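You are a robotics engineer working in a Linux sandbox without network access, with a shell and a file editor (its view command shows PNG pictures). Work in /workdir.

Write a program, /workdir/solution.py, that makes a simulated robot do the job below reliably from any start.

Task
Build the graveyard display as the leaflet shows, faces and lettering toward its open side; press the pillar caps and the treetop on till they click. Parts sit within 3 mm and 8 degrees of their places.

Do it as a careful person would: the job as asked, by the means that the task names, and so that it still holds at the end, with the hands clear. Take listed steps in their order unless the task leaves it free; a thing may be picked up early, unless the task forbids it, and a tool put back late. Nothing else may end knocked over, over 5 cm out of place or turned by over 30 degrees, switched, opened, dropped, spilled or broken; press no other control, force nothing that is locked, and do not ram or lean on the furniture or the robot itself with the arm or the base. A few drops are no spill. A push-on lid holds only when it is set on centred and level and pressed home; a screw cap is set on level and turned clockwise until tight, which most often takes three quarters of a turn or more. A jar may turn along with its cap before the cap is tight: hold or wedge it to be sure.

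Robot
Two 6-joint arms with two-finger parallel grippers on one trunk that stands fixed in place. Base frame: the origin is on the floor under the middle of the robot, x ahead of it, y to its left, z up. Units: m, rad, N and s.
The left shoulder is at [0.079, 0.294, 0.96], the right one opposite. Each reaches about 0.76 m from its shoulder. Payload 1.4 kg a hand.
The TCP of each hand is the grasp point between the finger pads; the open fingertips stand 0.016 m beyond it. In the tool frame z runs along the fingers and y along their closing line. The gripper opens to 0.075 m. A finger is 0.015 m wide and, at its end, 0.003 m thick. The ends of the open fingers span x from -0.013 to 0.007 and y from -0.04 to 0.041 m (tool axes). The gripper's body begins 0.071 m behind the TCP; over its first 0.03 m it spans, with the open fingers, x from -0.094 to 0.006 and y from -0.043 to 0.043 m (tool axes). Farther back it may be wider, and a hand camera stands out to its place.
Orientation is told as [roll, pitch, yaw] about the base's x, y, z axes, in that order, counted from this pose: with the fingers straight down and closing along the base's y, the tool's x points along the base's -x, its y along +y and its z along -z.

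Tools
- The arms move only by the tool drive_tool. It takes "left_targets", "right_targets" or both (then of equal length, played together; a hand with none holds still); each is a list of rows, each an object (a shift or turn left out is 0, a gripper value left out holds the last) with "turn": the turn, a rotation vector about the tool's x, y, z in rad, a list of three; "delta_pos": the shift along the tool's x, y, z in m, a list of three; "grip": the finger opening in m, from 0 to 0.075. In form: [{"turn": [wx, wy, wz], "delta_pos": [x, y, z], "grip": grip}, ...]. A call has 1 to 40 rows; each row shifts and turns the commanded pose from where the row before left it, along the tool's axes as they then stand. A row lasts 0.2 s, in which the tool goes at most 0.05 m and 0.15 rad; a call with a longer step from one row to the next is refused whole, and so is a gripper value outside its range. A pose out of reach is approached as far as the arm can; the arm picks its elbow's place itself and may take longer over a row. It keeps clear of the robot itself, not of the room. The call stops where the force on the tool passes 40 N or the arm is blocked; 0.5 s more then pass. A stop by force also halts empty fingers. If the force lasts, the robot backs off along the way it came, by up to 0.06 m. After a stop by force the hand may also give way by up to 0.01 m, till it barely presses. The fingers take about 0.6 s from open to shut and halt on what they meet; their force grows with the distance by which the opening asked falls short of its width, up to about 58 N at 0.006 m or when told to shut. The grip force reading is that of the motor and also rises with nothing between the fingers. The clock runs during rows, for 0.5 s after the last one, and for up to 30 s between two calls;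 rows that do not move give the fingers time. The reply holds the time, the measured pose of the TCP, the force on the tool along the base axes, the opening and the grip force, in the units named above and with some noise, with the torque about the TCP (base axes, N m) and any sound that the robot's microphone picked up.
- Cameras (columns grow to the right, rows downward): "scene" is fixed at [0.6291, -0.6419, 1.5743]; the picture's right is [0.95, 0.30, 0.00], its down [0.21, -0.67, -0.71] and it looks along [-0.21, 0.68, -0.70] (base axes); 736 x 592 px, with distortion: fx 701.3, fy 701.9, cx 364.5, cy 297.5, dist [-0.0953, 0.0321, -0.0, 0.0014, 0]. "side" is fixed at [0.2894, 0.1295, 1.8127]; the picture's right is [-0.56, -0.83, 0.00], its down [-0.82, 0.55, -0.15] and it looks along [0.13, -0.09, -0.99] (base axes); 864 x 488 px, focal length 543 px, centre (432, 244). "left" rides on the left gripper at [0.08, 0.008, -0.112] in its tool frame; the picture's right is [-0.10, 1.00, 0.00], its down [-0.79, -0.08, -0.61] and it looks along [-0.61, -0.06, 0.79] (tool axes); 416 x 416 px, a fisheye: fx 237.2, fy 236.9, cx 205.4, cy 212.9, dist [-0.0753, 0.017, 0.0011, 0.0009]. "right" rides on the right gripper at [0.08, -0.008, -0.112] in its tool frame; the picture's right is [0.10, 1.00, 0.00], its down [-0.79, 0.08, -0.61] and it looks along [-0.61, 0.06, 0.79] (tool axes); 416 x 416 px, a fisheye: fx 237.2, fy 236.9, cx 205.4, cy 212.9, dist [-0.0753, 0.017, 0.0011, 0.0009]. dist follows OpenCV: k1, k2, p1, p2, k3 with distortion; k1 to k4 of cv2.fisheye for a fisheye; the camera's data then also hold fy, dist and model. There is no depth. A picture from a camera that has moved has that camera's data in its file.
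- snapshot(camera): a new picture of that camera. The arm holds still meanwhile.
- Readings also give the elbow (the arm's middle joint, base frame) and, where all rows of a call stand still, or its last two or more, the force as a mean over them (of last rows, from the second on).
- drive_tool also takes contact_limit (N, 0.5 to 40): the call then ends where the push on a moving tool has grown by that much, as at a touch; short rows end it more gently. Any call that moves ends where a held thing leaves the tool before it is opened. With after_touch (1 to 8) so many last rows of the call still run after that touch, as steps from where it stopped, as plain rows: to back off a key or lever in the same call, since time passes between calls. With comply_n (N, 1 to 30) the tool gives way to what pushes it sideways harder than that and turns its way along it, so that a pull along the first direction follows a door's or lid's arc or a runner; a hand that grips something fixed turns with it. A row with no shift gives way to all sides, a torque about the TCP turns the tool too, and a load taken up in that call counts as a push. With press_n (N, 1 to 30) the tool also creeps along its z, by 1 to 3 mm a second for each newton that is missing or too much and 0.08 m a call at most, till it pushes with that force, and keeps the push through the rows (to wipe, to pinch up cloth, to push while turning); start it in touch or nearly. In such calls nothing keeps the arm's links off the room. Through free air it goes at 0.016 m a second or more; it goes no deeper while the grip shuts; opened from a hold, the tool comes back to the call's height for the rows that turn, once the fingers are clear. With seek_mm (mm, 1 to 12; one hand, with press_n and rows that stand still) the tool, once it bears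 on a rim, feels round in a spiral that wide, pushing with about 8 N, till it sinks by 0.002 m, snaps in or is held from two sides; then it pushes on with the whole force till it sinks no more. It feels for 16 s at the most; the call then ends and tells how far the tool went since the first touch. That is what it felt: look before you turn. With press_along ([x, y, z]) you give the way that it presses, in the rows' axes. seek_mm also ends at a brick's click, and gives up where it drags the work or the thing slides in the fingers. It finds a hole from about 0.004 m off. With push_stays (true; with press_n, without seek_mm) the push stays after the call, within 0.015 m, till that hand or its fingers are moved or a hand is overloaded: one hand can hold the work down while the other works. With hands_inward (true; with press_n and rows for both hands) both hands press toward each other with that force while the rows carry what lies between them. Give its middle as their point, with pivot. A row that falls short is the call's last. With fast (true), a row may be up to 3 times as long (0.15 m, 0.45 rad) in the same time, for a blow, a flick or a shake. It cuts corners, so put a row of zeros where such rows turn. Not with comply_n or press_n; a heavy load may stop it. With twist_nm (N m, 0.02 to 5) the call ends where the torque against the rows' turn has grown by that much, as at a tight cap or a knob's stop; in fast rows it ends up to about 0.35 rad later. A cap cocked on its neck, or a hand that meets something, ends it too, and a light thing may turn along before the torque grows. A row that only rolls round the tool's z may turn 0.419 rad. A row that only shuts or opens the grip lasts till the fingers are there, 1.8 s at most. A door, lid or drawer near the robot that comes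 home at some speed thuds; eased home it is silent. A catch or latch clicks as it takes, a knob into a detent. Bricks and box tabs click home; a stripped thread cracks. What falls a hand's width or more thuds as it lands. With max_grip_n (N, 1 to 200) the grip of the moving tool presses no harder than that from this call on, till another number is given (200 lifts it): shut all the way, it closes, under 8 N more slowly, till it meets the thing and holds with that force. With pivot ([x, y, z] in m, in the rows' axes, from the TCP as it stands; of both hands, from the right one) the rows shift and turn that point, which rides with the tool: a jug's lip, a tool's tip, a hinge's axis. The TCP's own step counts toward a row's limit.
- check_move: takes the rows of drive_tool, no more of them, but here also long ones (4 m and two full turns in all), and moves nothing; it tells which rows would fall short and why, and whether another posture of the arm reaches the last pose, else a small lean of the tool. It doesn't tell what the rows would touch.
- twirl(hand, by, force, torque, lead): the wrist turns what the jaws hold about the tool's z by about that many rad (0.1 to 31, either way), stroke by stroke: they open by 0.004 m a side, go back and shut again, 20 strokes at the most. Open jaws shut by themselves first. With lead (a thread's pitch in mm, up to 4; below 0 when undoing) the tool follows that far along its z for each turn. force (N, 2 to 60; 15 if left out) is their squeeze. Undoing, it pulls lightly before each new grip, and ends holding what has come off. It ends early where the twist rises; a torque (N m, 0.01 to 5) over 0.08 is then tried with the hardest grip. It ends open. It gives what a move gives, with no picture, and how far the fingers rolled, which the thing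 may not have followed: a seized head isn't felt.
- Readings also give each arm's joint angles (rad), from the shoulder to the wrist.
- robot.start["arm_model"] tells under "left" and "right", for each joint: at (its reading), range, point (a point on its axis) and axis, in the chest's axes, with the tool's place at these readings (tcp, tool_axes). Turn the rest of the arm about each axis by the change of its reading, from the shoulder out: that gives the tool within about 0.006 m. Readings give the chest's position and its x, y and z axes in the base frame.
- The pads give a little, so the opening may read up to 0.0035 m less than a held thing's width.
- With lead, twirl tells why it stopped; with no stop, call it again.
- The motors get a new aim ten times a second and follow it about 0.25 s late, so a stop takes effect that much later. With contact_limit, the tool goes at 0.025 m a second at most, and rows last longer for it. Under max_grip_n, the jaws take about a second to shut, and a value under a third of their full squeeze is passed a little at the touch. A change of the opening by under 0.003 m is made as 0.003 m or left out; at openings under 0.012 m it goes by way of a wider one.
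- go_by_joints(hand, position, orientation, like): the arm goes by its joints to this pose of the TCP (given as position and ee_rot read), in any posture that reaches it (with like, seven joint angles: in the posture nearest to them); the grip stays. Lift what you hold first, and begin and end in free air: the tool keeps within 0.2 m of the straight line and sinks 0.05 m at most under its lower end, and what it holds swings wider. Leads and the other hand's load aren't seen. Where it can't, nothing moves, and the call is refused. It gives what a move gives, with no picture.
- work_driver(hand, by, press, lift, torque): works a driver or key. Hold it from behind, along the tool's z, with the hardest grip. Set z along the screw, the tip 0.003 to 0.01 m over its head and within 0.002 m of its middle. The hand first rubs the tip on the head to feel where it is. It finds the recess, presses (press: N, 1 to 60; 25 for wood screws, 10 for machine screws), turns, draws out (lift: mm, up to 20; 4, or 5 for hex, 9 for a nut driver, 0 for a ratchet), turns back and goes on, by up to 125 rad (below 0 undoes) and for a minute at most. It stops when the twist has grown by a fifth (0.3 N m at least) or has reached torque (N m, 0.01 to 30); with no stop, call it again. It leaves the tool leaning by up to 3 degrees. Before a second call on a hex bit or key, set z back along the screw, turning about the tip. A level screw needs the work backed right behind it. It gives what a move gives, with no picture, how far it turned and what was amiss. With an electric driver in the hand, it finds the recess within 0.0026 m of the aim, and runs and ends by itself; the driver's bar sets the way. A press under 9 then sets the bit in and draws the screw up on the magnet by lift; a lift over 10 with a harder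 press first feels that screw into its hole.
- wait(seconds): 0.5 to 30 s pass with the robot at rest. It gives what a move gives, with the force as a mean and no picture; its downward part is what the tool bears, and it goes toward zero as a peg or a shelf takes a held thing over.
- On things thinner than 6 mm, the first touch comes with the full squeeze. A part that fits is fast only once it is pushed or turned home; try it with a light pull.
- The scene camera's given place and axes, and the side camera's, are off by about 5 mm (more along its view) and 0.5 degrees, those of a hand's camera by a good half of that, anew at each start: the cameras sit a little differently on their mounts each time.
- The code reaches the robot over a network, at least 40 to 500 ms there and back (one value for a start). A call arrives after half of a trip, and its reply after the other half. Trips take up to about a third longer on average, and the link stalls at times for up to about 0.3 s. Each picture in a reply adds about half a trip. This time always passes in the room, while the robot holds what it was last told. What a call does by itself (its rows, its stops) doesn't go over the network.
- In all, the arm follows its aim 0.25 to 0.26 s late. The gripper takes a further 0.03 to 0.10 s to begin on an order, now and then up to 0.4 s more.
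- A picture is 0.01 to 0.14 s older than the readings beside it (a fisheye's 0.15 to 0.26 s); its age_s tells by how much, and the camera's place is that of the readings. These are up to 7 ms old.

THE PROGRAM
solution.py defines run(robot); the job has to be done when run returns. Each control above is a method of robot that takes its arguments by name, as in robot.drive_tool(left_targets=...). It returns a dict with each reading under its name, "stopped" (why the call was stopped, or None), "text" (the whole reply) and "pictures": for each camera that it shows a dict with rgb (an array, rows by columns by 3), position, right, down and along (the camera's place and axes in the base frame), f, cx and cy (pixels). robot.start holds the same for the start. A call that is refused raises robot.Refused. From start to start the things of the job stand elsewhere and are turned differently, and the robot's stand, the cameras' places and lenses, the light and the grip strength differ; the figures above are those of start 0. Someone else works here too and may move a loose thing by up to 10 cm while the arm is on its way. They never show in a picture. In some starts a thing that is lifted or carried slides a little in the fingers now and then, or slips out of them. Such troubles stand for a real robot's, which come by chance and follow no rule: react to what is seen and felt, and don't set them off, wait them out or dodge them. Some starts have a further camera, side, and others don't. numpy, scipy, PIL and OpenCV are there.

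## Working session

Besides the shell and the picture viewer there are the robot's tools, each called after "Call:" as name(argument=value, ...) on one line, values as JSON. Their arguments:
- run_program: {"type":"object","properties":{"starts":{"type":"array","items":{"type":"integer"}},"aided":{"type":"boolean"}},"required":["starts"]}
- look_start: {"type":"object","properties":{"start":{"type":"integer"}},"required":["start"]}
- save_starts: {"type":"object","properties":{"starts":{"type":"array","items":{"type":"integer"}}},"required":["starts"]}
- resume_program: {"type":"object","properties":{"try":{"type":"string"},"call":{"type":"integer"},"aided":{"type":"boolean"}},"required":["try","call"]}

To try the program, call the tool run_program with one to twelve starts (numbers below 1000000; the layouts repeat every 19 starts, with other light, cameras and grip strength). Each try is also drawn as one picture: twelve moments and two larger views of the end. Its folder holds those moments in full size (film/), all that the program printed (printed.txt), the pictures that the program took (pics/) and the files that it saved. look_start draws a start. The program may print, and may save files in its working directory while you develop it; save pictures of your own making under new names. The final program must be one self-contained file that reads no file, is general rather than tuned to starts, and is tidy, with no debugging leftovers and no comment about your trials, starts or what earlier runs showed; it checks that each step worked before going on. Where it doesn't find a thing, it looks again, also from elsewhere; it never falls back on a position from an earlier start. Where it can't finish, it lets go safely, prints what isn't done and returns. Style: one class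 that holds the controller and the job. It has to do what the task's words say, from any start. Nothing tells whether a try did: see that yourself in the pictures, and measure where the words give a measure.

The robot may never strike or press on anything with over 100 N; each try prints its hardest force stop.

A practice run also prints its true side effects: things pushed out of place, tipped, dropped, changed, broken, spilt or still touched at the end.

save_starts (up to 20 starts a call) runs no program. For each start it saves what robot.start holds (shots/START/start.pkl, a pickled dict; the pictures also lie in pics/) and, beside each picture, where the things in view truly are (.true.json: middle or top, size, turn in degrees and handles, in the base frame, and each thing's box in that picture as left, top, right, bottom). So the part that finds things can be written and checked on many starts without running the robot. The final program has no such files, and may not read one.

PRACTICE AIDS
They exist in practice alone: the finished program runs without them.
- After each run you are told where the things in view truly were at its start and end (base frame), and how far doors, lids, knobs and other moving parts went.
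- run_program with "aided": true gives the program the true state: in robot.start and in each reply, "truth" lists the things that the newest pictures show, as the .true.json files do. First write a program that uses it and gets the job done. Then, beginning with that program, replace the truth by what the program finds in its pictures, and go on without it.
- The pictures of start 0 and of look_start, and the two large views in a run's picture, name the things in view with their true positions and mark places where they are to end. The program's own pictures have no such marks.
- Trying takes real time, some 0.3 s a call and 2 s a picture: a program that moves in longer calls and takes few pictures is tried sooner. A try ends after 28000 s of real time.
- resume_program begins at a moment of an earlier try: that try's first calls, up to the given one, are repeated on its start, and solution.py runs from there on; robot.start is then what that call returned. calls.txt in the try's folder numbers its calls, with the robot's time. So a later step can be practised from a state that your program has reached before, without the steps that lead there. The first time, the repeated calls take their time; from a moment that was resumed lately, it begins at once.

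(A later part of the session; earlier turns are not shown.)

```bash
cd /workdir && cat src/d_arms.py src/d_grasps.py
```

```text
# ---------------------------------------------------------------- the arms

JOINT_LOW = np.array([-2.583, -1.536, 0.035, -1.536, 0.035, -2.059])
JOINT_HIGH = np.array([3.019, 2.059, 3.054, 1.536, 3.107, 2.059])
JOINT_READINGS = [0, 1, 3, 4, 5, 6]
JOINT_LAG = np.array([4.0, 16.0, 10.0, 9.5, 9.5, 7.3]) * 1e-3
JOINT_PLAY = np.array([2.7, 1.5, 1.5, 1.5, 1.5, 1.5]) * 1e-3
DRIFT = np.diag(np.repeat([0.3 * MM, 0.001], 3) ** 2)
UPPER_ARM, FOREARM, ELBOW_BEND = 0.264, np.hypot(0.245, 0.06), np.arctan2(0.06, 0.245)
WRIST_TO_TOOL = np.array([0.044, 0, 0.1664])
LINKS = np.array([pose(offset) for offset in ((0, 0, 0), (0.02, 0, 0), (0, 0, UPPER_ARM), (-0.06, 0, 0.245),
                                              (0, 0, 0.074), (0, 0, 0), WRIST_TO_TOOL)])
JOINT_AXES = np.array([2, 1, 1, 1, 0, 2])
JOINT_STIFFNESS = np.array([80.0, 80.0, 75.0, 10.0, 10.0, 10.0])
LINK_MASSES = [(1, (0, 0, 0.13), 1.2), (2, (-0.05, 0, 0.12), 0.9), (3, (0, 0, 0.06), 0.4), (4, (0, 0, 0.03), 0.35),
               (5, (0.005, 0, 0.07), 0.7)]
CAMERA_MOUNTS = {1: pose((0.08, 0.008, -0.1116), turn((-0.4950, -0.5468, 1.6012))),
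                 -1: pose((0.08, -0.008, -0.1116), turn((-0.5330, -0.4824, 1.4158)))}
DOWNWARD = np.diag([-1.0, 1.0, -1.0])

# What lies between a joint's reading and its true angle, in mrad, as mean and spread: wander with the
# posture, offset, sag per N m, play against the last motion, and play taken up by the wrist's weight.
FLAW_MEANS = np.r_[np.zeros(12), 0.74, 0, 5, 6, -2.7, -0.8, -0.1, -0.4, -1.2, -0.8, 2.2, 0.9, 0.7] * 1e-3
FLAW_SPREADS = np.r_[0.6, 0.6, 0.7, 1.5, 1.5, 1.5, 7, 9, 9, 40, 25, 40, 0.3, 0.7, 1.4, 6, 0.9, 0.5, 0.4, 0.6, 0.8, 0.8,
                     1, 0.7, 0.7] * 1e-3


def arm_root(side):
    return pose((0.06, 0.3 * side, 0.96))


def arm_frames(side, q):
    """The frames of the six joints and of the tool, from the arm's root, for one or many sets of angles."""
    angles = (np.asarray(q) - [0, 0, 0, 0, np.pi / 2, 0]) * [-side, 1, 1, 1, -side, -side]
    frames = np.broadcast_to(LINKS, angles.shape[:-1] + LINKS.shape).copy()
    joints, i, j = np.arange(6), (JOINT_AXES + 1) % 3, (JOINT_AXES + 2) % 3
    frames[..., joints, i, i] = frames[..., joints, j, j] = np.cos(angles)
    frames[..., joints, j, i], frames[..., joints, i, j] = np.sin(angles), -np.sin(angles)
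    for k in range(1, 7):
        frames[..., k, :, :] = frames[..., k - 1, :, :] @ frames[..., k, :, :]
    return frames


def joint_axes(side, frames):
    return np.array([-side * UP, frames[1, :3, 1], frames[2, :3, 1], frames[3, :3, 1], -side * frames[4, :3, 0],
                     -side * frames[5, :3, 2]])


def arm_jacobian(side, frames):
    axes = joint_axes(side, frames)
    return np.vstack([np.cross(axes, frames[6, :3, 3] - frames[:6, :3, 3]).T, axes.T])


def solve_arm(side, tools):
    """Joint angles for tool poses given from the arm's root, and how much the stretched arm has to spare."""
    turns = tools[..., :3, :3]
    wrist = tools[..., :3, 3] - turns @ WRIST_TO_TOOL
    bearing = np.arctan2(wrist[..., 1], wrist[..., 0])
    c, s = np.cos(bearing)[..., None], np.sin(bearing)[..., None]
    ahead, across = c * turns[..., 0, :] + s * turns[..., 1, :], c * turns[..., 1, :] - s * turns[..., 0, :]
    swing = np.arcsin(np.clip(-across[..., 2], -1, 1))
    pitch = np.arctan2(ahead[..., 2], turns[..., 2, 2]) % (2 * np.pi)
    roll = np.arctan2(across[..., 0], across[..., 1])
    x = np.hypot(wrist[..., 0], wrist[..., 1]) - 0.02 - 0.074 * np.sin(pitch)
    y = wrist[..., 2] - 0.074 * np.cos(pitch)
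    span = np.hypot(x, y)
    bend = np.arccos(np.clip((span ** 2 - UPPER_ARM ** 2 - FOREARM ** 2) / (2 * UPPER_ARM * FOREARM), -1, 1))
    shoulder = np.arctan2(x, y) - np.arctan2(FOREARM * np.sin(bend), UPPER_ARM + FOREARM * np.cos(bend))
    q = np.stack([-side * bearing, shoulder, bend + ELBOW_BEND, pitch - shoulder - bend - ELBOW_BEND,
                  np.pi / 2 - side * swing, -side * roll], -1)
    return q, UPPER_ARM + FOREARM - span


def flaw_table(side, q, way):
    """The matrix that turns an arm's flaws into errors of its joint angles."""
    frames = arm_frames(side, q)
    moments = np.zeros((6, 3))
    for link, centre, mass in LINK_MASSES:
        moments[:link + 1] += 9.81 * mass * (apply(frames[link], centre) - frames[:link + 1, :3, 3])
    axes = joint_axes(side, frames)
    load = moments[:, 0] * axes[:, 1] - moments[:, 1] * axes[:, 0]
    return np.hstack([np.eye(6), np.eye(6), np.diag(load)[:, 1:5], np.diag(way), np.diag(np.tanh(load / 0.03))[:, 3:]])


def hand_turn(bearing, tilt):
    """A hand that points down, then is tilted so that its fingers reach out toward the bearing."""
    return rot_z(bearing) @ rot_y(-tilt) @ DOWNWARD


def lever(offset):
    """The matrix that carries a nudge about one point over to a point this far from it."""
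    out = np.eye(6)
    out[:3, 3:] = -skew(offset)
    return out


def both(rotation):
    return np.kron(np.eye(2), rotation)


# ---------------------------------------------------------------- room for the arm

def row_of_balls(start, end, radius, count):
    return np.c_[np.linspace(start, end, count), np.full(count, radius)] * MM


def finger_balls(fine):
    """Balls (x, y, z, radius) that cover the finger on the tool's +y side when the hand is shut."""
    tip, stem = hand_shape(1, 0).solids[:2]
    groups = [(skin(model([tip]), 0.0035 if fine else 0.01), 0), (skin(model([stem]), 0.009 if fine else 0.02), 1.5 * MM)]
    return np.vstack([np.c_[points, np.full(len(points), radius)] for points, radius in groups]
                     + [row_of_balls((-70, y, -67), (-96, y, -67), 6, 4) for y in (8, 20)])


FINGER_BALLS = {fine: finger_balls(fine) for fine in (False, True)}
PALM_BALLS = np.vstack([row_of_balls((-2, y, -81), (-88, y, -81), 12, 6) for y in (-34, -12, 12, 34)]
                       + [row_of_balls((-44, 0, -100), (-44, 0, -175), 32, 4), row_of_balls((-82, 0, -98), (0, 0, 0), 18, 1)])
LINK_BALLS = [(1, row_of_balls((0, 0, 130), (0, 0, 264), 42, 4)), (2, row_of_balls((-55, 0, 30), (-60, 0, 245), 38, 7)),
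              (3, row_of_balls((0, 0, 40), (-62, 0, 68), 43, 2))]


def hand_balls(sides, gap, fine):
    """Balls that cover the hand, with the camera as it sits on the given sides, in the tool's frame."""
    finger = FINGER_BALLS[fine] + [0, gap / 2, 0, 0]
    cameras = [row_of_balls((-10, 0, -112), (75, 8 * side, -121), 8, 9) for side in sides]
    cameras += [row_of_balls((88.5, 9 * side, -123), (0, 0, 0), 17, 1) for side in sides]
    return np.vstack([finger, finger * [1, -1, 1, 1], PALM_BALLS] + cameras)


def lowest_of_hand(tools, gaps):
    """Roughly, the height of the hand's lowest point in each of many poses."""
    ups, fingers = tools[:, 2], np.array([(6.3, 2.7, 15.5), (-4.8, 2.7, 15.5), (-20.9, 5.3, -4.3), (-100, 22, -63)]) * MM
    heights = ups[:, ::2] @ fingers[:, ::2].T - np.abs(ups[:, 1:2]) * (fingers[:, 1] + gaps[:, None] / 2)
    return ups[:, 3] + np.minimum(heights.min(1), ups[:, :3] @ (0.0885, 0, -0.123) - 0.02)


def carried(places, balls):
    """The middles of the balls for each of many poses, as x, y and z tables."""
    rows = np.moveaxis(places[:, :3], 1, 0).astype(np.float32)
    return rows @ np.c_[balls[:, :3], np.ones(len(balls))].T.astype(np.float32)


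def make_obstacle(shape, place, margin=0.0):
    solids = moved(shape.solids, place)
    lows, highs = (np.array([pick(part.corners, 0) for part in solids]) for pick in (np.min, np.max))
    return Record(solids=solids, lows=lows, highs=highs, margin=margin)


def clearance(middles, radii, obstacles, horizon=0.02):
    """For each row of balls, the least room between them and the obstacles, up to a horizon."""
    room = np.full(middles.shape[1], horizon)
    low, high = (middles - radii).min(2), (middles + radii).max(2)
    for obstacle in obstacles:
        reach = horizon + obstacle.margin
        start, end = obstacle.lows.min(0)[:, None] - reach, obstacle.highs.max(0)[:, None] + reach
        rows = np.flatnonzero(np.all((high > start) & (low < end), 0))
        if not len(rows):
            continue
        near = middles[:, rows]
        row, ball = np.nonzero(np.all((near + radii > start[..., None]) & (near - radii < end[..., None]), 0))
        points = near[:, row, ball]
        gaps = np.full(len(row), reach)
        for part, start, end in zip(obstacle.solids, obstacle.lows, obstacle.highs):
            boxed = np.maximum(start[:, None] - points, points - end[:, None]).max(0) - radii[ball]
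            close = np.flatnonzero(boxed < gaps)
            outside = (part.normals @ points[:, close] - part.offsets[:, None]).max(0) - radii[ball[close]]
            gaps[close] = np.minimum(gaps[close], np.maximum(outside, boxed[close]))
        np.minimum.at(room, rows[row], gaps - obstacle.margin)
    return room


# ---------------------------------------------------------------- grasps

PAD_SPOTS = np.array([(-0.5, 0, 10.5), (-2, 0, 4), (0.3, 0, 13.5)]) * MM
OPENING = 9 * MM
WIDE = 75 * MM
STAND_OFF = 45 * MM
HOVER = 26 * MM
FINGERTIPS = np.array([0.75, 0, 15.5]) * MM
FORK = np.array([0, -1.5, 20.5]) * MM
FORK_PRESSES = np.array([pose(FORK, hand_turn(yaw * DEG, 15 * DEG)) @ pose(-FINGERTIPS) for yaw in (0, 180, 50, 230, 117, 297)])
FENCE_HOLDS = np.array([pose((x, 0, 0.035), hand_turn(yaw * DEG, tilt * DEG)) @ pose(-PAD_SPOTS[0])
                        for x, yaw, tilt in product((-0.03, 0, 0.03), (0, 180), (0, 20, 40))])
PAST_TWIGS = [((0, 0, z), closing + 180 * (tilt > 0), tilt, 17)
              for z, closing, tilt in product((4, 6), range(-6, 10, 3), (-57, -54, -51, -48, -34, -31, 70, 73, 76, 79))]
FENCE_LEANS = (0, -8, 8, -14, 14, -20, 20, -26, 26, -32, 32)


def room_round(kind, tools, gaps, back):
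    """The room that the fingers, opened so wide and drawn back so far, have beside the thing that they pinch."""
    room, own = np.zeros(len(tools)), [make_obstacle(kind.bulk, np.eye(4))]
    for gap in np.unique(gaps):
        balls, alike = hand_balls((-1, 1), gap, True), np.flatnonzero(gaps == gap)
        for rows in np.array_split(alike, 1 + len(alike) // 300):
            room[rows] = clearance(carried(tools[rows] @ pose(-Z * back), balls), balls[:, 3], own, 0.002)
    return room


def make_grasps(kind, families):
    """A table of pinches by family and variant. Any variant of a family leaves the thing held alike.

    A family gives the hold and poses askew to it from which the thing settles into it, the width, and the spot on the pads."""
    tools, widths, spots = (np.array(column) for column in zip(*families))
    kept = room_round(kind, tools[:, 0], widths, 0) > -1.6 * MM
    tools, widths, spots = tools[kept], widths[kept], spots[kept]
    skews = np.linalg.norm(np.cross(tools[:, :, :3, 1], tools[:, :1, :3, 1]), axis=-1)
    openings = widths[:, None] + OPENING + np.round(12 * skews) * 2 * MM
    middles = tools[:, 0, :3, 3] + (tools[:, 0, :3, :3] @ spots[..., None])[..., 0]
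    costs = (spots[:, 2:] > 12 * MM) + skews / (8 * DEG) + 8 * np.abs(middles[:, :1])
    costs += 250 * np.abs(middles[:, 1:2]) * (kind.name != "plinth")
    for column, back in product(range(tools.shape[1]), (0, 0.012, 0.026)):
        rows = np.flatnonzero(np.isfinite(costs[:, 0] + costs[:, column]))
        room = room_round(kind, tools[rows, column], openings[rows, column], back)
        costs[rows, column] += np.where(room > 0.3 * MM, 2 - room / MM, np.inf)
    kept = np.isfinite(costs[:, 0])
    columns = np.tile(np.arange(tools.shape[1]), kind.turns)
    spins = np.repeat([pose(rotation=rot_z(2 * np.pi * k / kind.turns)) for k in range(kind.turns)], tools.shape[1], 0)
    return Record(tools=spins @ tools[kept][:, columns], held=spins @ tools[kept, :1], openings=openings[kept][:, columns],
                  costs=costs[kept][:, columns], widths=widths[kept], spots=spots[kept], leaning=columns > 0, spins=spins)


def grasp_table(kind):
    """The usual ways to pinch a kind."""
    if not kind.grasps:
        leans, pinches, families = FENCE_LEANS if kind.name == "fence" else (0,), PAST_TWIGS * (kind.name == "treetop"), []
        for middle, yaw, width in kind.pinches:
            yaws = np.arange(12, 372, 15) if yaw is None else np.arange(yaw, yaw + 360, 90 if kind.turns == 4 else 180)
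            pinches += product([middle], yaws[yaws - yaws[0] < 360 / kind.turns], range(-180, 180, 10), [width])
        for (middle, closing, tilt, width), spot in product(pinches, PAD_SPOTS[:2 if kind.name == "fence" else 3]):
            attitude = hand_turn((closing - 90) * DEG, tilt * DEG)
            tools = [pose(np.multiply(middle, MM), rot_x(lean * DEG) @ attitude) @ pose(-spot) for lean in leans]
            families.append((tools, width * MM, spot))
        kind.grasps = make_grasps(kind, families)
    return kind.grasps


def settled_lines(kind, yaw, lines):
    """For fingers that close askew along these lines of a thing's frame: the lines along which they end up holding it."""
    bearings = np.arctan2(lines[:, 1], lines[:, 0])
    if yaw is not None:
        bearings -= wrap(bearings - yaw * DEG, np.pi / 2 if kind.turns == 4 else np.pi)
    return np.c_[np.cos(bearings), np.sin(bearings), np.zeros(len(lines))]


def with_hold(grasps, hold, width, spot):
    """The table with a hand's present hold as its first family."""
    tools, row = grasps.spins @ hold, np.zeros(len(grasps.spins))
    first = dict(tools=tools, held=tools, openings=row + width + OPENING, costs=row, widths=width, spots=spot)
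    return Record(leaning=grasps.leaning, **{name: np.concatenate([[value], getattr(grasps, name)]) for name, value in first.items()})


def make_move(arm, grasps, family, variant):
    return Record(arm=arm, width=grasps.widths[family], spot=grasps.spots[family],
                  grasp=grasps.tools[family, variant], held=grasps.held[family, variant],
                  opening=grasps.openings[family, variant], leaning=grasps.leaning[variant])


def approaches(tools, rise):
    """The tool poses, and poses on the ways to them along the fingers and from above."""
    return np.array([tools] + [way for k in (0.4, 1) for way in (tools @ pose(-Z * k * STAND_OFF), pose(Z * k * rise) @ tools)])


def resting(shape, rotation, x, y, floor=TABLE):
    """The pose of a shape that is turned so and lies on a floor with its middle over x, y."""
    middle = rotation @ shape.middle
    return pose((x - middle[0], y - middle[1], floor - (shape.corners @ rotation[2]).min()), rotation)
```

```bash
cd /workdir && cat src/e_core.py
```

```text
# ---------------------------------------------------------------- the controller and the job

class Builder:
    """Builds the graveyard display. One filter estimates the arms' flaws and the places of all things."""

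    def __init__(self, robot):
        self.robot = robot
        self.covariance = np.zeros((0, 0))
        self.frames = []
        self.seated = {}
        self.reserved = []
        self.mirages = []
        self.clicks = self.drags = 0
        self.busy = None
        self.surveyed = False
        self.audited = set()
        self.chance = np.random.default_rng(0)
        self.arms = [self.add_arm("left", 1), self.add_arm("right", -1)]
        self.things = [self.add_thing(KINDS[name]) for name in ("rack", "stand", "leaflet", "plinth")]
        self.rack, self.stand, self.leaflet, self.plinth = self.things
        self.parts = [self.add_thing(seat.kind) for seat in SEATS]
        self.things += self.parts
        self.read(robot.start)

    # ------------------------------------------------------------ estimation

    def add_state(self, covariance):
        first = len(self.covariance)
        self.covariance = block_diag(self.covariance, covariance)
        return slice(first, len(self.covariance))

    def add_frame(self, parent, place, spreads):
        frame = Record(slot=self.add_state(np.diag(np.square(spreads))), parent=parent, place=place)
        self.frames.append(frame)
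        return frame

    def add_arm(self, name, side):
        start = self.robot.start
        angles = np.array(start[name + "_joint angles"])[JOINT_READINGS]
        arm = Record(slot=self.add_state(np.diag(FLAW_SPREADS ** 2)), name=name, side=side, flaws=FLAW_MEANS.copy(),
                     angles=angles, command=angles, doubt=DRIFT * 30, way=np.zeros(6), bias=np.zeros(3), held=None,
                     lens=make_lens(start["pictures"][name]), table=None, parked=False, pinch=None)
        arm.root = self.add_frame(None, nudged(arm_root(side), np.array([0, 0, 0, 0, -0.011, 0])),
                                  [1 * MM, 1 * MM, 3 * MM, 0.007, 0.007, 0.001])
        arm.camera = self.add_frame(arm, CAMERA_MOUNTS[side], [3.5 * MM, 3.5 * MM, 4.5 * MM, 0.005, 0.005, 0.005])
        return arm

    def add_thing(self, kind):
        thing = self.add_frame(None, np.eye(4), np.zeros(6))
        thing.kind, thing.shape, thing.lost, thing.faced, thing.fast = kind, kind.shape, True, False, False
        thing.failures, thing.setbacks, thing.searches, thing.signs = 0, 0, 0, np.zeros(len(FACE_SPINS))
        return thing

    def locate(self, frame):
        """The pose of a frame (of an arm: its tool) in the room, and how it depends on the filter's state."""
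        if frame is None:
            return np.eye(4), np.zeros((6, len(self.covariance)))
        if hasattr(frame, "angles"):
            table = flaw_table(frame.side, frame.angles, frame.way)
            joints = arm_frames(frame.side, frame.angles + table @ frame.flaws)
            parent, local, own = frame.root, joints[6], arm_jacobian(frame.side, joints) @ table
        else:
            parent, local, own = frame.parent, frame.place, np.eye(6)
        base, jacobian = self.locate(parent)
        place = base @ local
        jacobian = lever(place[:3, 3] - base[:3, 3]) @ jacobian
        jacobian[:, frame.slot] = both(base[:3, :3]) @ own
        return place, jacobian

    def where(self, frame):
        return self.locate(frame)[0]

    def relate(self, origin, frame):
        """Like locate, but as seen from another frame."""
        base, base_jacobian = self.locate(origin)
        place, jacobian = self.locate(frame)
        return (inverse(base) @ place,
                both(base[:3, :3].T) @ (jacobian - lever(place[:3, 3] - base[:3, 3]) @ base_jacobian))

    def attach(self, thing, parent):
        thing.place, jacobian = self.relate(parent, thing)
        thing.parent = parent
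        self.covariance[thing.slot] = jacobian @ self.covariance
        self.covariance[:, thing.slot] = self.covariance @ jacobian.T

    def loosen(self, thing, spreads, about=None):
        """Allow that a thing has moved by so much (mm and degrees), turning about a point in its parent's frame."""
        back = lever(np.zeros(3) if about is None else thing.place[:3, 3] - about)
        spreads = np.multiply(spreads, UNITS) * (RACK_PLAY if thing.parent is self.rack else 1)
        self.covariance[thing.slot, thing.slot] += back @ np.diag(spreads ** 2) @ back.T

    def reset(self, thing, parent, place, spreads, about=None):
        thing.parent, thing.place, thing.lost = parent, place, False
        self.covariance[thing.slot] = self.covariance[:, thing.slot] = 0
        self.loosen(thing, spreads, about)

    def fuse(self, sightings):
        """Take in sightings: each gives evidence on the pose of a frame as seen from its origin."""
        information = block_diag(*[s.information for s in sightings])
        total = np.zeros(len(self.covariance))
        for _ in range(3):
            relations = [self.relate(s.origin, s.frame) for s in sightings]
            jacobian = np.vstack([r[1] for r in relations])
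            pull = np.concatenate([s.pull + s.information @ difference(s.place, r[0])
                                   for s, r in zip(sightings, relations)])
            shared = self.covariance @ jacobian.T
            gain = shared @ np.linalg.inv(np.eye(len(pull)) + information @ jacobian @ shared)
            step = gain @ (pull + information @ jacobian @ total) - total
            total += step
            for arm in self.arms:
                arm.flaws += step[arm.slot]
            for frame in self.frames:
                frame.place = nudged(frame.place, step[frame.slot])
            if np.abs(step).max() < 0.003:
                break
        self.covariance -= gain @ information @ shared.T
        self.covariance = (self.covariance + self.covariance.T) / 2

    # ------------------------------------------------------------ readings and motion

    def read(self, reply):
        self.clicks += "snap" in reply.get("text", "")
        for arm in self.arms:
            name = arm.name + "_"
            angles = np.array(reply[name + "joint angles"])[JOINT_READINGS]
            arm.position = np.array(reply[name + "position"]) - arm_root(arm.side)[:3, 3]
            frames = arm_frames(arm.side, angles)
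            slope = arm_jacobian(arm.side, frames)[:3]
            angles = angles + slope.T @ np.linalg.solve(slope @ slope.T + 0.01 * np.eye(3),
                                                        arm.position - arm.bias - frames[6, :3, 3])
            change = angles - arm.angles
            if np.abs(change).max() > 0.003 or norm(slope @ change) > 0.4 * MM:
                arm.way = np.clip(arm.way + change / JOINT_PLAY * (np.abs(change) > 0.001), -1, 1)
                arm.angles = angles
                self.wander(arm, np.exp(-norm(change) / 0.6))
            arm.gap = reply[name + "finger_gap"]
            arm.squeeze = reply[name + "grip_force"]
            arm.force = np.array(reply.get(name + "mean force") or reply[name + "ft_force"])

    def wander(self, arm, kept):
        own = slice(arm.slot.start, arm.slot.start + 6)
        arm.flaws[:6] *= kept
        self.covariance[own] *= kept
        self.covariance[:, own] *= kept
        self.covariance[own, own] += np.diag((1 - kept * kept) * FLAW_SPREADS[:6] ** 2)

    def readings_for(self, arm, tool):
        """The joint readings at which the tool truly has this pose, coming from where it is."""
        q = solve_arm(arm.side, inverse(arm.root.place) @ tool)[0]
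        way = np.clip(arm.way + (q - self.posture(arm)) / 0.002, -1, 1)
        return q - flaw_table(arm.side, q - arm.flaws[6:12], way) @ arm.flaws

    def send(self, arm, commands, grip=None, **options):
        """Drive through commanded joint angles, one row each."""
        poses = [arm_frames(arm.side, q)[6] for q in [arm.command] + list(commands)]
        steps = [inverse(a) @ b for a, b in zip(poses, poses[1:])]
        rows = [{"delta_pos": step[:3, 3].round(7).tolist(), "turn": turn_vector(step[:3, :3]).round(7).tolist()}
                for step in steps]
        if grip is not None:
            rows[0]["grip"] = float(grip)
        reply = self.robot.drive_tool(**{arm.name + "_targets": rows}, **options)
        arm.command = commands[-1]
        self.read(reply)
        return reply

    def follow(self, arm, path, rest=0, free=True, **options):
        """Move along joint readings, one row each, leading each joint by its friction."""
        way = np.sign(arm.command - arm.angles)
        commands, before, run = [], arm.angles, np.zeros(6)
        for i, q in enumerate(path):
            ahead = path[min(i + 2, len(path) - 1)] - before
            way = np.where(np.abs(ahead) > 0.002, np.sign(ahead), way)
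            run = np.where(way * (q - before) >= 0, run, 0) + q - before
            commands.append(q + way * JOINT_LAG)
            before = q
        arm.doubt = arm.doubt + DRIFT * (1 + 8 * norm(path[-1] - arm.angles))
        commands = self.paced(arm, commands) + commands[-1:] * rest
        for first in range(0, len(commands), 40):
            reply = self.send(arm, commands[first:first + 40], **options)
            self.note("reply", reply)
            if reply["stopped"] or "out of reach" in reply["text"]:
                arm.command, arm.doubt = arm.angles + arm.way * JOINT_LAG * (not reply["stopped"]), 400 * DRIFT
                if arm.held and "left the tool" in reply["text"]:
                    self.attach(arm.held, None)
                    self.lose(arm.held)
                    arm.held = None
                    raise RuntimeError("a part slipped out of the fingers")
                return reply
        if free and len(path) + rest > 3:
            self.learn_drift(arm, arm.angles - path[-1], (np.where(np.abs(run) > 0.015, 0.3, 1.0) * JOINT_LAG + 0.001) ** 2)
        return reply

    @staticmethod
    def learn_drift(arm, error, noise):
        """From the joints' error after a free move, correct what the robot is taken to hold as its command."""
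        slope = arm_jacobian(arm.side, arm_frames(arm.side, arm.angles))
        spread = arm.doubt + slope @ np.diag(noise) @ slope.T
        surprise = slope @ error @ np.linalg.solve(spread, slope @ error)
        gain = arm.doubt @ np.linalg.inv(spread) * min(1.0, 25 / (surprise + 1e-9))
        arm.command = arm.command + np.linalg.solve(slope.T @ slope + 1e-5 * np.eye(6), slope.T @ gain @ slope @ error)
        arm.doubt = arm.doubt - gain @ arm.doubt

    @staticmethod
    def paced(arm, commands):
        """The commands, with others put in where a step is too long for a row."""
        out = [arm.command]
        for q in commands:
            start = out[-1]
            for count in range(1, 99):
                between = np.linspace(start, q, count + 1)
                poses = [arm_frames(arm.side, b)[6] for b in between]
                steps = np.array([difference(a, b) for a, b in zip(poses, poses[1:])])
                if np.linalg.norm(steps[:, :3], axis=1).max() < 0.045 and np.linalg.norm(steps[:, 3:], axis=1).max() < 0.14:
                    break
            out += list(between[1:])
        return out[1:]

    def glide(self, arm, tool, rows=4, rest=0, **options):
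        """Move the tool to a pose in a straight line, easing in."""
        start = self.where(arm)
        step = difference(tool, start)
        shares = np.sin(np.linspace(0, np.pi / 2, rows + 1)[1:])
        return self.follow(arm, [self.readings_for(arm, nudged(start, k * step)) for k in shares], rest, **options)

    def land(self, arm, tool, point, lift, rest=1):
        """Come down on a pose from a little off it, turning about a point on the way.

        Every joint then moves enough for its friction to act alike each time."""
        goal = solve_arm(arm.side, inverse(arm.root.place) @ tool)[0]
        axes = joint_axes(arm.side, arm.root.place @ arm_frames(arm.side, goal))[3:]
        starts = np.array([shifted(turned_about(tool, point, 1.8 * DEG * np.dot(signs, axes)), lift)
                           for signs in product((-1, 1), repeat=3)])
        postures, strain = self.strain(arm, starts)
        moving = np.minimum(np.abs(postures - goal) / JOINT_LAG, 3).min(1)
        if self.where(arm)[2, 3] < tool[2, 3]:
            self.glide(arm, shifted(self.where(arm), 0.7 * lift), 2, free=False)
        self.glide(arm, starts[np.argmax(moving - 0.2 * np.minimum(strain, 50))], 3, free=False)
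        self.glide(arm, tool, 8, rest, free=False)

    def press(self, arm, angles, force, point):
        """Command what makes the joints' springs push with this force at a point of the tool."""
        frames = arm.root.place @ arm_frames(arm.side, self.posture(arm))
        torques = (lever(point - frames[6, :3, 3]) @ arm_jacobian(arm.side, frames))[:3].T @ force
        goal = angles + torques / JOINT_STIFFNESS
        reply = self.send(arm, self.paced(arm, np.linspace(arm.command, goal, 4)[1:]) + [goal] * 2)
        if reply["stopped"]:
            arm.command, arm.doubt = arm.angles, 400 * DRIFT
        return reply

    def set_grip(self, arm, gap, **options):
        return self.send(arm, [arm.command], grip=gap, **options)

    # ------------------------------------------------------------ seeing

    def snapshot(self, arm):
        picture = self.robot.snapshot(camera=arm.name)["pictures"][arm.name]
        tool = inverse(arm_root(arm.side)) @ given_pose(picture) @ inverse(CAMERA_MOUNTS[arm.side])
        arm.angles, arm.bias = solve_arm(arm.side, tool)[0], arm.position - tool[:3, 3]
        view = self.blank_view(arm, self.where(arm.camera), arm.gap + 1.2 * MM * bool(arm.held))
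        view.image = picture["rgb"].astype(np.float32)
        if arm.table is None:
            arm.table = table_tone(view.image, view.usable)
        view.table, view.traits = arm.table, traits_of(view.image, arm.table)
        view.bare = likeness(view.traits, 0).astype(np.float32)
        return view

    @staticmethod
    def blank_view(arm, camera, gap):
        lens, tool = arm.lens, inverse(arm.camera.place)
        palm = draw(lens, [Record(shape=PALM, place=tool)], (0, 0, lens.width, lens.height), False)[1][0]
        return Record(arm=arm, lens=lens, pose=camera, hand=Record(shape=hand_shape(arm.side, gap), place=tool, prior=None),
                      usable=lens.usable & (cv2.dilate((palm > 0).astype(np.uint8), np.ones((15, 15))) == 0))

    def scene(self, view, without=()):
        """The hand and all known bodies, in the camera's frame."""
        bodies = [(thing.shape, self.where(thing)) for thing in self.things if not thing.lost and thing not in without]
        bodies += [(BEAM, np.eye(4))] + ([(OPEN_TABLE, np.eye(4))] if self.rack.lost else [(BENCH, self.where(self.rack))])
        return [view.hand] + [Record(shape=shape, place=inverse(view.pose) @ place) for shape, place in bodies]

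    def study_hand(self, view):
        """Find how the camera sits on the hand from the fingers in its picture."""
        arm, place = view.arm, view.hand.place
        hand = Record(shape=view.hand.shape, place=place, prior=(place, np.diag(np.array([0.004] * 3 + [0.005] * 3) ** -2)),
                      roughness=lambda _: np.diag(np.array([0.5 * MM] * 3 + [0.003] * 3) ** 2))
        match(view, [hand], (40, 150, 390, 370), [5, 5, 4, 3, 2, 2, 1, 1, 0, 0, 0])
        self.fuse([sighting(arm.camera, arm, **vars(hand.evidence))])
        view.hand.place = inverse(arm.camera.place)

    def fit(self, view, thing):
        """Fit one thing's model to a view, starting from what the filter expects."""
        arm, lens = view.arm, view.lens
        expected, jacobian = self.relate(arm.camera, thing)
        spread = jacobian @ self.covariance @ jacobian.T + np.diag(np.array([0.3 * MM] * 3 + [0.003] * 3) ** 2)
        values, vectors = np.linalg.eigh(spread)
        steps, place = (vectors * np.sqrt(values)).T, expected
        doubt = max(np.abs(to_pixels(lens, apply(nudged(place, step), thing.shape.frame))
                           - to_pixels(lens, apply(place, thing.shape.frame))).mean() for step in steps)
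        if doubt > 3.5:
            steps = steps @ (both(view.pose[:3, :3]) @ lever(place[:3, :3] @ thing.shape.middle)).T
            place = inverse(view.pose) @ climb([view], thing.kind.dots, (view.pose @ place)[None], steps, self.chance, 90)[0]
            doubt = 2 + 0.05 * doubt
        box = pixel_box(lens, apply(place, thing.shape.frame), 8 + 4 * doubt)
        if box is None:
            return None
        own, scenery = list(thing.shape.solids), []
        for other in self.things:
            if other.parent is thing and not other.lost:
                own += moved(other.shape.solids, other.place)
            elif other is not thing and not other.lost:
                seen = inverse(view.pose) @ self.where(other)
                if pixel_box(lens, apply(seen, other.shape.frame), 0, box):
                    scenery += moved(other.shape.solids, seen)
        body = Record(shape=model(moved(own, np.eye(4))), place=place, prior=(expected, np.linalg.inv(2 * spread)),
                      roughness=lambda place: model_spread(thing, place))
        bodies = [body, view.hand] + ([Record(shape=model(scenery), place=np.eye(4), prior=None)] if scenery else [])
        copy = match(view, bodies, box, [level for level in (6, 4, 4, 3, 2, 2, 1.5) if level < 2.5 * doubt] + [1, 0.5, 0, 0])
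        mine = (copy.spread.get(1, 0) > 0.3) & view.usable[box[1]:box[3], box[0]:box[2]]
        if mine.sum() < 30:
            return None
        found = sighting(arm.camera, thing, **vars(body.evidence))
        gain, covered, _ = support([view], thing.kind.dots, (view.pose @ body.place)[None])[:, 0]
        step = difference(body.place, expected)
        found.copy, found.backing = copy, 1.0 if thing is arm.held else gain / (covered + 1)
        found.misfit = float(np.mean(np.log1p(copy.misfit[mine] / 6)))
        found.surprise = float(np.sqrt(step @ np.linalg.solve(spread, step)))
        return found

    def track(self, view, thing, slack, about=None):
        """Update a thing's pose from a view, allowing for a move by the slack if need be. Tells whether it is there."""
        view.pose = self.where(view.arm.camera)
        expect(view, self.scene(view, self.parts + [thing]))
        found = self.fit(view, thing)
        if found and (found.misfit > 0.8 or found.surprise > 4.5 or found.backing < -0.1):
            self.loosen(thing, slack, about)
            found = self.fit(view, thing)
        self.note("track", view, thing, found)
        if found and found.misfit < 0.9 and found.backing > -0.1:
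            self.fuse([found])
            view.pose = self.where(view.arm.camera)
            return True
        return False

    def in_sight(self, view, thing):
        """How many pixels of a thing the view should show, as last expected."""
        return 0 if thing.lost else support([view], thing.kind.dots, self.where(thing)[None])[1, 0]

    def notice_gaps(self, view):
        """Count parts as lost if the view shows the bare ground in their places."""
        expect(view, self.scene(view, self.parts))
        for thing in self.parts:
            if not thing.lost and not thing.fast and thing.parent not in self.arms:
                gain, covered, _ = support([view], thing.kind.dots, self.where(thing)[None])[:, 0]
                if gain < -0.62 * covered - 15:
                    self.note("gap", thing, gain, covered)
                    self.lose(thing)

    def lose(self, thing):
        thing.lost, thing.faced, thing.fast, thing.searches, thing.signs = True, False, False, 0, np.zeros(len(FACE_SPINS))
        self.unseat(thing)

    def unseat(self, thing):
        self.seated = {name: other for name, other in self.seated.items() if other is not thing}

    def note(self, *what):
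        pass
```

```bash
cd /workdir && cat src/f_find.py
```

```text
    # ------------------------------------------------------------ finding things

    def survey(self):
        """Find the bench and everything on it, and learn the arms' flaws on the way."""
        for arm in self.arms:
            self.park(arm)
        views, need = [], None
        for arm in self.arms:
            views.append(self.overview(arm))
            self.find_leaflet(views)
            cells = self.ground(0.02)
            need = np.ones(len(cells))[:, None] * np.ones(len(SIDES)) if need is None else need
            views += islice(self.views_of(cells, need, [arm]), 7)
            self.find_leaflet(views)
            self.park(arm)
        for thing, share in self.discover(views, False):
            if thing.parent is None and share < 0.6:
                self.lose(thing)
        if any(thing.lost for thing in self.parts):
            self.discover(views, True)
        self.surveyed = True

    def overview(self, arm):
        """A view from high up in which the plinth and the bench are recognised."""
        for number, (bearing, tilt) in enumerate(((-40, 25), (-25, 35), (-55, 25), (-35, 10))):
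            place = arm_root(arm.side)[:3, 3] + rot_z(arm.side * bearing * DEG) @ (0.32, 0, 0.02)
            self.travel(arm, pose(place, hand_turn(arm.side * (bearing + 15) * DEG, tilt * DEG)), WIDE, 3)
            view = self.snapshot(arm)
            if number == 0:
                self.study_hand(view)
            if self.watch_plinth(view) and (not self.rack.lost or self.find_bench(view)):
                return self.observe(view, False)
        raise RuntimeError("the plinth and the bench are not in sight")

    def watch_plinth(self, view):
        """Track the plinth in a view, or look for it anew. Tells whether the view shows it."""
        if not self.plinth.lost:
            expect(view, self.scene(view, self.parts + [self.plinth]))
            if self.in_sight(view, self.plinth) < 1500:
                return False
            self.loosen(self.plinth, (0.1, 0.1, 0, 0, 0, 0.05))
            if self.track(view, self.plinth, (5, 5, 0, 0, 0, 3)):
                return True
        dots, self.plinth.lost = self.plinth.kind.dots, True
        expect(view, self.scene(view, self.parts))
        grid = np.array([pose((x, y, TABLE)) for x in np.arange(0.24, 0.84, 0.03) for y in np.arange(-0.45, 0.5, 0.03)])
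        starts = best_of([view], dots, grid, 1) @ FACE_SPINS[:18:6]
        place = best_of([view], dots, climb([view], dots, starts, sliding(25, 15), self.chance, 30), 1)
        place = best_of([view], dots, climb([view], dots, place @ FACE_SPINS[::18], tumbling(4, 2), self.chance, 40), 1)[0]
        gain, covered, _ = support([view], dots, place[None])[:, 0]
        if gain < 0.35 * covered or covered < 2500:
            return False
        self.reset(self.plinth, None, pose((*place[:2, 3], TABLE), rot_z(yaw_of(place))), (25, 25, 0, 0, 0, 4))
        self.plinth.lost = not self.track(view, self.plinth, (5, 5, 0, 0, 0, 3))
        return not self.plinth.lost

    def find_bench(self, view):
        """Find the table with its rack and stand, on which the plinth lies."""
        expect(view, self.scene(view))
        view.explained[:] = 0.5
        middle = self.where(self.plinth)[:3, 3]
        grid = np.array([pose(middle, rot_z(yaw * DEG)) @ pose((-x, -y, 0)) for yaw in range(-170, 0, 10)
                         for x in np.arange(0, 0.45, 0.03) for y in np.arange(-0.16, 0.06, 0.03)])
        places = climb([view], LANDMARKS, best_of([view], LANDMARKS, grid, 6), sliding(15, 4), self.chance, 24)
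        place = best_of([view], LANDMARKS, places, 1)
        gain, covered, _ = support([view], LANDMARKS, place)[:, 0]
        self.note("bench", place[0, :3, 3] * 1e3, yaw_of(place[0]) / DEG, gain, covered)
        if gain < 0.1 * covered:
            return False
        self.reset(self.rack, None, place[0], (5, 5, 0, 0, 0, 1.5))
        self.reset(self.stand, None, place[0] @ STAND_ON_BENCH, (6, 6, 0, 0, 0, 2))
        return True

    def find_leaflet(self, views):
        self.recall(views, [self.leaflet])
        starts = self.where(self.rack) @ np.array([pose((x, 0.095, 0)) for x in (0.14, 0.22)])
        places = climb(views, LEAFLET_FOOT, starts, sliding(20, 2), self.chance, 20, 10)
        self.reset(self.leaflet, None, best_of(views, LEAFLET_FOOT, places, 1)[0], (3, 3, 0, 0, 0, 1))

    def recall(self, views, without=()):
        """Bring earlier views up to date with what is known now."""
        for view in views:
            view.pose = self.where(self.rack) @ view.from_rack
            expect(view, self.scene(view, without))

    def observe(self, view, with_plinth=True):
        """Learn from a view what it tells of the known things."""
        if with_plinth:
            self.watch_plinth(view)
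        for holder in (self.rack, self.stand):
            self.adopt([view], self.seat_guesses([slot for slot in SLOTS if getattr(self, slot.base) is holder]))
            expect(view, self.scene(view, self.parts + [holder]))
            if self.in_sight(view, holder) > 1000:
                self.track(view, holder, (0, 0, 0, 0, 0, 0))
        self.notice_gaps(view)
        view.from_rack = self.relate(self.rack, view.arm.camera)[0]
        return view

    def ground(self, spacing):
        """A grid of points just above the table, the plinth, the rack and the stand."""
        grid = np.stack(np.meshgrid(np.arange(-0.122, 0.56, spacing), np.arange(-0.245, 0.245, spacing), [0], indexing="ij"), -1)
        points = apply(self.where(self.rack), grid.reshape(-1, 3))
        for holder in (self.plinth, self.rack, self.stand):
            body, local = holder.shape.solids[0].corners, apply(inverse(self.where(holder)), points)
            points[np.all(np.abs(local[:, :2]) < body.max(0)[:2], 1) & (not holder.lost), 2] = TABLE + body[:, 2].max()
        return points + Z * GROUND_RISE

    def views_of(self, points, need, arms, near=0.22):
        """Yield views, each from where a camera sees most of the points from the sides that are still needed."""
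        while True:
            options = [self.vantage(arm, points, need, near) for arm in arms]
            best = max(options, key=lambda option: option.worth * (1 if option.arm.parked else 1.3))
            if best.worth <= 0:
                return
            arm = best.arm
            need *= (1 - 0.85 * best.sights) * (1 - 0.4 * best.sights.max(1, keepdims=True))
            self.park(self.other(arm))
            self.travel(arm, best.tool, None if arm.held else WIDE, 3)
            yield self.observe(self.snapshot(arm))

    def vantage(self, arm, points, need, near):
        """The best of many random poses for an arm's camera."""
        count, chance = 1500, self.chance
        aims = points[chance.choice(len(points), count, p=need.sum(1) / need.sum())]
        bearings = np.arctan2(*(aims - arm.root.place[:3, 3]).T[1::-1]) + chance.normal(0, 0.9, count)
        angles = np.c_[bearings, -chance.uniform(-0.3, 0.9, count), chance.normal(0, 0.25, count)]
        tools = np.tile(np.eye(4), (count, 1, 1))
        tools[:, :3, :3] = Rotation.from_euler("ZYX", angles).as_matrix() @ DOWNWARD
        rays = np.c_[chance.uniform(-0.5, 0.5, count), chance.uniform(-0.6, -0.1, count), np.ones(count)]
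        rays *= (near * chance.uniform(0.7, 1.4, count) / np.linalg.norm(rays, axis=1))[:, None]
        tools[:, :3, 3] = aims - np.einsum("nij,nj->ni", tools[:, :3, :3], apply(arm.camera.place, rays))
        postures, strain = self.strain(arm, tools)
        lowest = TABLE + (0.095 if any(thing.lost for thing in self.things) else 0.04) + 0.05 * bool(arm.held)
        kept = np.flatnonzero((strain < 1.2) & (tools[:, 2, 3] > lowest))[:150]
        if len(kept):
            kept = kept[self.room_for(arm, postures[kept], WIDE, self.obstacles([arm.held]), False, horizon=0.03) > 0.022]
        if not len(kept):
            return Record(arm=arm, worth=0)
        blank, heights = self.blank_view(arm, np.eye(4), WIDE), self.heights([arm.held])
        blank.nearness = np.where(blank.usable, draw(arm.lens, [blank.hand], (0, 0, arm.lens.width, arm.lens.height), False)[0][0], 1e3).ravel()
        best = Record(arm=arm, worth=0)
        for tool in tools[kept]:
            camera = tool @ arm.camera.place
            _, distances, clear = glimpse(blank, apply(inverse(camera), points).T)
            ways = (camera[:3, 3] - points) / distances[:, None]
            marks = points[:, None] + ways[:, None] * np.minimum(SIGHT_STEPS, distances[:, None])[..., None]
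            clear &= np.all(heights[height_cells(marks)] < marks[..., 2], 1)
            sights = np.maximum(ways @ SIDES.T, 0) ** 3 * (clear * np.minimum(near / distances, 1) ** 2)[:, None]
            if np.sum(sights * need) > best.worth:
                best = Record(arm=arm, worth=np.sum(sights * need), tool=tool, sights=sights)
        return best

    def heights(self, without):
        """A map of how high the known things stand."""
        heights = np.zeros((HEIGHT_CELLS, HEIGHT_CELLS))
        for thing in self.things:
            if not thing.lost and thing not in without:
                points = apply(self.where(thing), thing.kind.points)
                np.maximum.at(heights, height_cells(points), points[:, 2])
        return heights

    def odd_sites(self, views, thorough):
        """Points of the ground over which the views show something that is not known: the middles of such spots, or all."""
        ground, totals = self.ground(0.003), 0
        points = np.vstack([ground, ground + Z * 0.025]) if thorough else ground
        for view in views:
            panels = [Record(shape=thing.kind.bulk, place=inverse(view.pose) @ self.where(thing))
                      for thing in self.parts if thing.kind.name == "fence" and not thing.lost]
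            barred = maximum_filter(draw(view.lens, panels, (0, 0, view.lens.width, view.lens.height), False)[1][0], 5).ravel()
            pixels, distances, clear = glimpse(view, apply(inverse(view.pose), points).T)
            vague = (barred[pixels] > 0) | (view.explained[pixels] == 0.75)
            weights = clear / np.maximum(distances, 0.2) ** 3
            totals = totals + weights * np.where(vague, [[0], [0.15]], [1 - view.explained[pixels], np.ones(len(points))])
        odd = (totals[0] > (0.6 if thorough else 0.8) * (totals[1] + 3)).reshape(1 + thorough, GROUND_COLUMNS, -1).any(0)
        odd = blurred(odd.astype(np.float32), 2.0)
        if not thorough:
            return thinned(ground[((odd == maximum_filter(odd, 5)) & (odd > 0.45)).ravel()], 0.008) - Z * GROUND_RISE
        ground, odd = ground.reshape(*odd.shape, 3)[::2, ::2].reshape(-1, 3), maximum_filter(odd, 5)[::2, ::2].ravel()
        return ground[[k for k in np.argsort(-odd)[:250] if odd[k] > 0.4]] - Z * GROUND_RISE

    def missing(self, kind):
        return [thing for thing in self.parts if thing.kind is kind and thing.lost]

    def seat_guesses(self, seats):
        """Guesses that lost parts stand in those of the seats that are free."""
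        guesses = []
        for seat in seats:
            base, kind = getattr(self, seat.base), seat.kind
            if self.missing(kind) and not base.lost and not self.occupant(seat) and all(name in self.seated for name in seat.on):
                spins = FACE_SPINS[::3] if kind.name in ("doll", "treetop") else FACE_SPINS[:1]
                guesses += [Record(kind=kind, place=self.seat_pose(seat) @ spin, weight=1.15, base=base,
                                   spreads=(0.4, 0.4, 1, 1.5, 1.5, 8 if len(spins) > 1 else 1)) for spin in spins]
        return guesses

    def occupant(self, seat):
        """The part that stands in or just over a seat, if any."""
        middle = apply(self.where(getattr(self, seat.base)), seat.place[:3, 3])
        for thing in self.parts:
            place = self.where(thing)
            if (thing.kind is seat.kind and not thing.lost and thing.parent not in self.arms
                    and norm((place[:3, 3] - middle) * [1, 1, 0.4]) < 0.008 and lean_of(place) < 30 * DEG):
                return thing
        return None

    def site_guesses(self, views, kind, sites, ups):
        """Guesses that a part of this kind rests at one of the sites with one of these sides up (None for any)."""
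        guesses, wanted = [], 4 + 3 * len(self.missing(kind))
        for up in ups:
            upright = up is kind.rests[0]
            if up is None:
                turns = Rotation.random(150, random_state=self.chance).as_matrix()
            else:
                turns = [rot_z(yaw * DEG) @ turn(least_turn(up, Z)) for yaw in np.arange(0, 360 / (kind.turns if upright else 1), 22.5)]
            places = np.array([pose(site) for site in sites])[:, None] @ np.array([resting(kind.shape, r, 0, 0, 0) for r in turns])
            gains, covered, _ = support(views, kind.dots, places.reshape(-1, 4, 4)).reshape(3, len(sites), -1)
            scores = np.maximum(gains, 0) ** 2 / (covered + 1)
            chosen = [k for k in np.argsort(-scores.max(1))[:wanted] if scores[k].max() > 0]
            if chosen:
                size = max(4, 0.2 * kind.shape.radius / MM)
                starts = places[chosen, scores[chosen].argmax(1)]
                ends = (climb(views, kind.dots, starts, tumbling(size, 14), self.chance, 40, 14) if up is None
                        else climb(views, kind.dots, starts, sliding(size, 12), self.chance))
                spreads = (3, 3, 3, 10, 10, 10) if up is None else (2, 2, 0.1, 0.1, 0.1, 6) if upright else (2, 2, 1, 6, 6, 6)
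                guesses += [Record(kind=kind, place=place, weight=0.7 if up is None else 1 if up is kind.usual else 0.8, base=None,
                                   spreads=spreads) for place in ends]
        return guesses

    def discover(self, views, thorough, any_way=False):
        """Give the lost parts the poses that account best for what the known scene leaves unexplained.

        A quick search thinks only of parts that rest as they usually do."""
        self.recall(views)
        self.adopt(views, self.seat_guesses(SLOTS))
        sites, guesses = self.odd_sites(views, thorough), self.seat_guesses(SEATS)
        for kind in KINDS.values():
            if self.missing(kind) and len(sites):
                guesses += self.site_guesses(views, kind, sites, kind.rests + [None] * any_way if thorough else [kind.usual])
        return self.adopt(views, guesses)

    def adopt(self, views, guesses):
        """Accept the guesses that hold up, the best first. Gives the parts found, and how plainly each shows."""
        accepted = []
        for guess in guesses:
            guess.rated, guess.score = -1, np.inf
        while guesses:
            guess = guesses.pop(int(np.argmax([guess.score for guess in guesses])))
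            kind, middle = guess.kind, apply(guess.place, guess.kind.shape.middle)
            if not self.missing(kind) or sum(other is kind and norm(middle - point) < 0.008 for other, point in self.mirages) > 1:
                continue
            if guess.rated < len(accepted):
                tables = [support([view], kind.dots, JITTERS @ guess.place) for view in views]
                guess.totals = sum(table[:, table[0].argmax()] for table in tables)
                guess.rated, guess.score = len(accepted), guess.weight * guess.totals[0]
                gain, covered, alike = guess.totals
                needed = kind.vivid * max(120, 0.2 * covered) if guess.base in (None, self.plinth) else 150 - min(covered, 130)
                guesses += [guess] * bool(gain > needed and alike > 0.45 * covered)
                continue
            if guess.base is None:
                guess.place = best_turned(views, kind, guess.place, self.chance)
            thing = min(self.missing(kind), key=lambda thing: norm(self.where(thing)[:3, 3] - middle))
            self.reset(thing, guess.base, inverse(self.where(guess.base)) @ guess.place, guess.spreads)
            thing.faced = not kind.face
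            self.note("found", thing, guess.totals)
            accepted.append((thing, guess.totals[0] / guess.totals[1] / kind.vivid))
            for view in views:
                expect(view, [Record(shape=kind.shape, place=inverse(view.pose) @ guess.place)], False)
                self.read_face(view, thing)
        return accepted

    def search(self, thing):
        """Look for a lost thing: first near where it was, then all over the bench."""
        thing.searches += 1
        cells = self.ground(0.02)
        distances = np.linalg.norm(cells[:, :2] - self.where(thing)[:2, 3], axis=1)
        need = np.exp(-0.5 * (distances / (0.06 * thing.searches ** 1.5)) ** 2)[:, None] * np.ones(len(SIDES)) + 1e-4
        views = []
        for view in islice(self.views_of(cells, need, self.arms), 1 + 2 * thing.searches):
            views.append(view)
            if not thing.lost:
                break
        if not self.plinth.lost:
            self.discover(views, True, thing.searches > 1)

    def read_face(self, view, thing):
        """Gather what a view tells of where a thing's face is."""
        if not thing.faced:
            thing.signs += face_evidence(view, thing.kind, self.where(thing) @ FACE_SPINS)

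    def inspect(self, thing):
        """Look at a thing from several sides, turning its model's face to where it most likely is, until that is plain."""
        middle = apply(self.where(thing), thing.shape.middle)
        options = np.arange(0, len(FACE_SPINS), 1 if thing.kind.name == "ghost" else len(FACE_SPINS) // 2)
        for view in islice(self.views_of((middle + Z * 0.02)[None], np.ones((1, len(SIDES))), self.arms, 0.17), 4):
            self.find_again(view, thing, (6, 6, 0.3, 0.5, 0.5, 10))
            expect(view, self.scene(view))
            self.read_face(view, thing)
            best = options[blurred(np.tile(thing.signs, 3)[None], 1.0)[0, len(FACE_SPINS) + options].argmax()]
            thing.place, thing.signs = thing.place @ FACE_SPINS[best], np.roll(thing.signs, -best)
            rivals = thing.signs[options[np.abs(wrap(options, len(FACE_SPINS))) > 9]]
            self.note("signs", thing.kind.name, best * 5, thing.signs[0], rivals.max())
            if thing.signs[0] > rivals.max() + 0.35 and (len(options) == 2 or thing.signs[0] > 0.3):
                self.loosen(thing, (0.3, 0.3, 0, 0, 0, 6))
                thing.faced = self.track(view, thing, (2, 2, 0.3, 0.5, 0.5, 10))
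                self.note("faced", thing.kind.name, yaw_of(self.where(thing)) / DEG)
                return

    def find_again(self, view, thing, slack):
        """Track a thing that the view must show."""
        if thing.lost or not self.track(view, thing, slack):
            self.mirages.append((thing.kind, apply(self.where(thing), thing.shape.middle)))
            self.lose(thing)
            raise RuntimeError(f"the {thing.kind.name} is not where it was")
```

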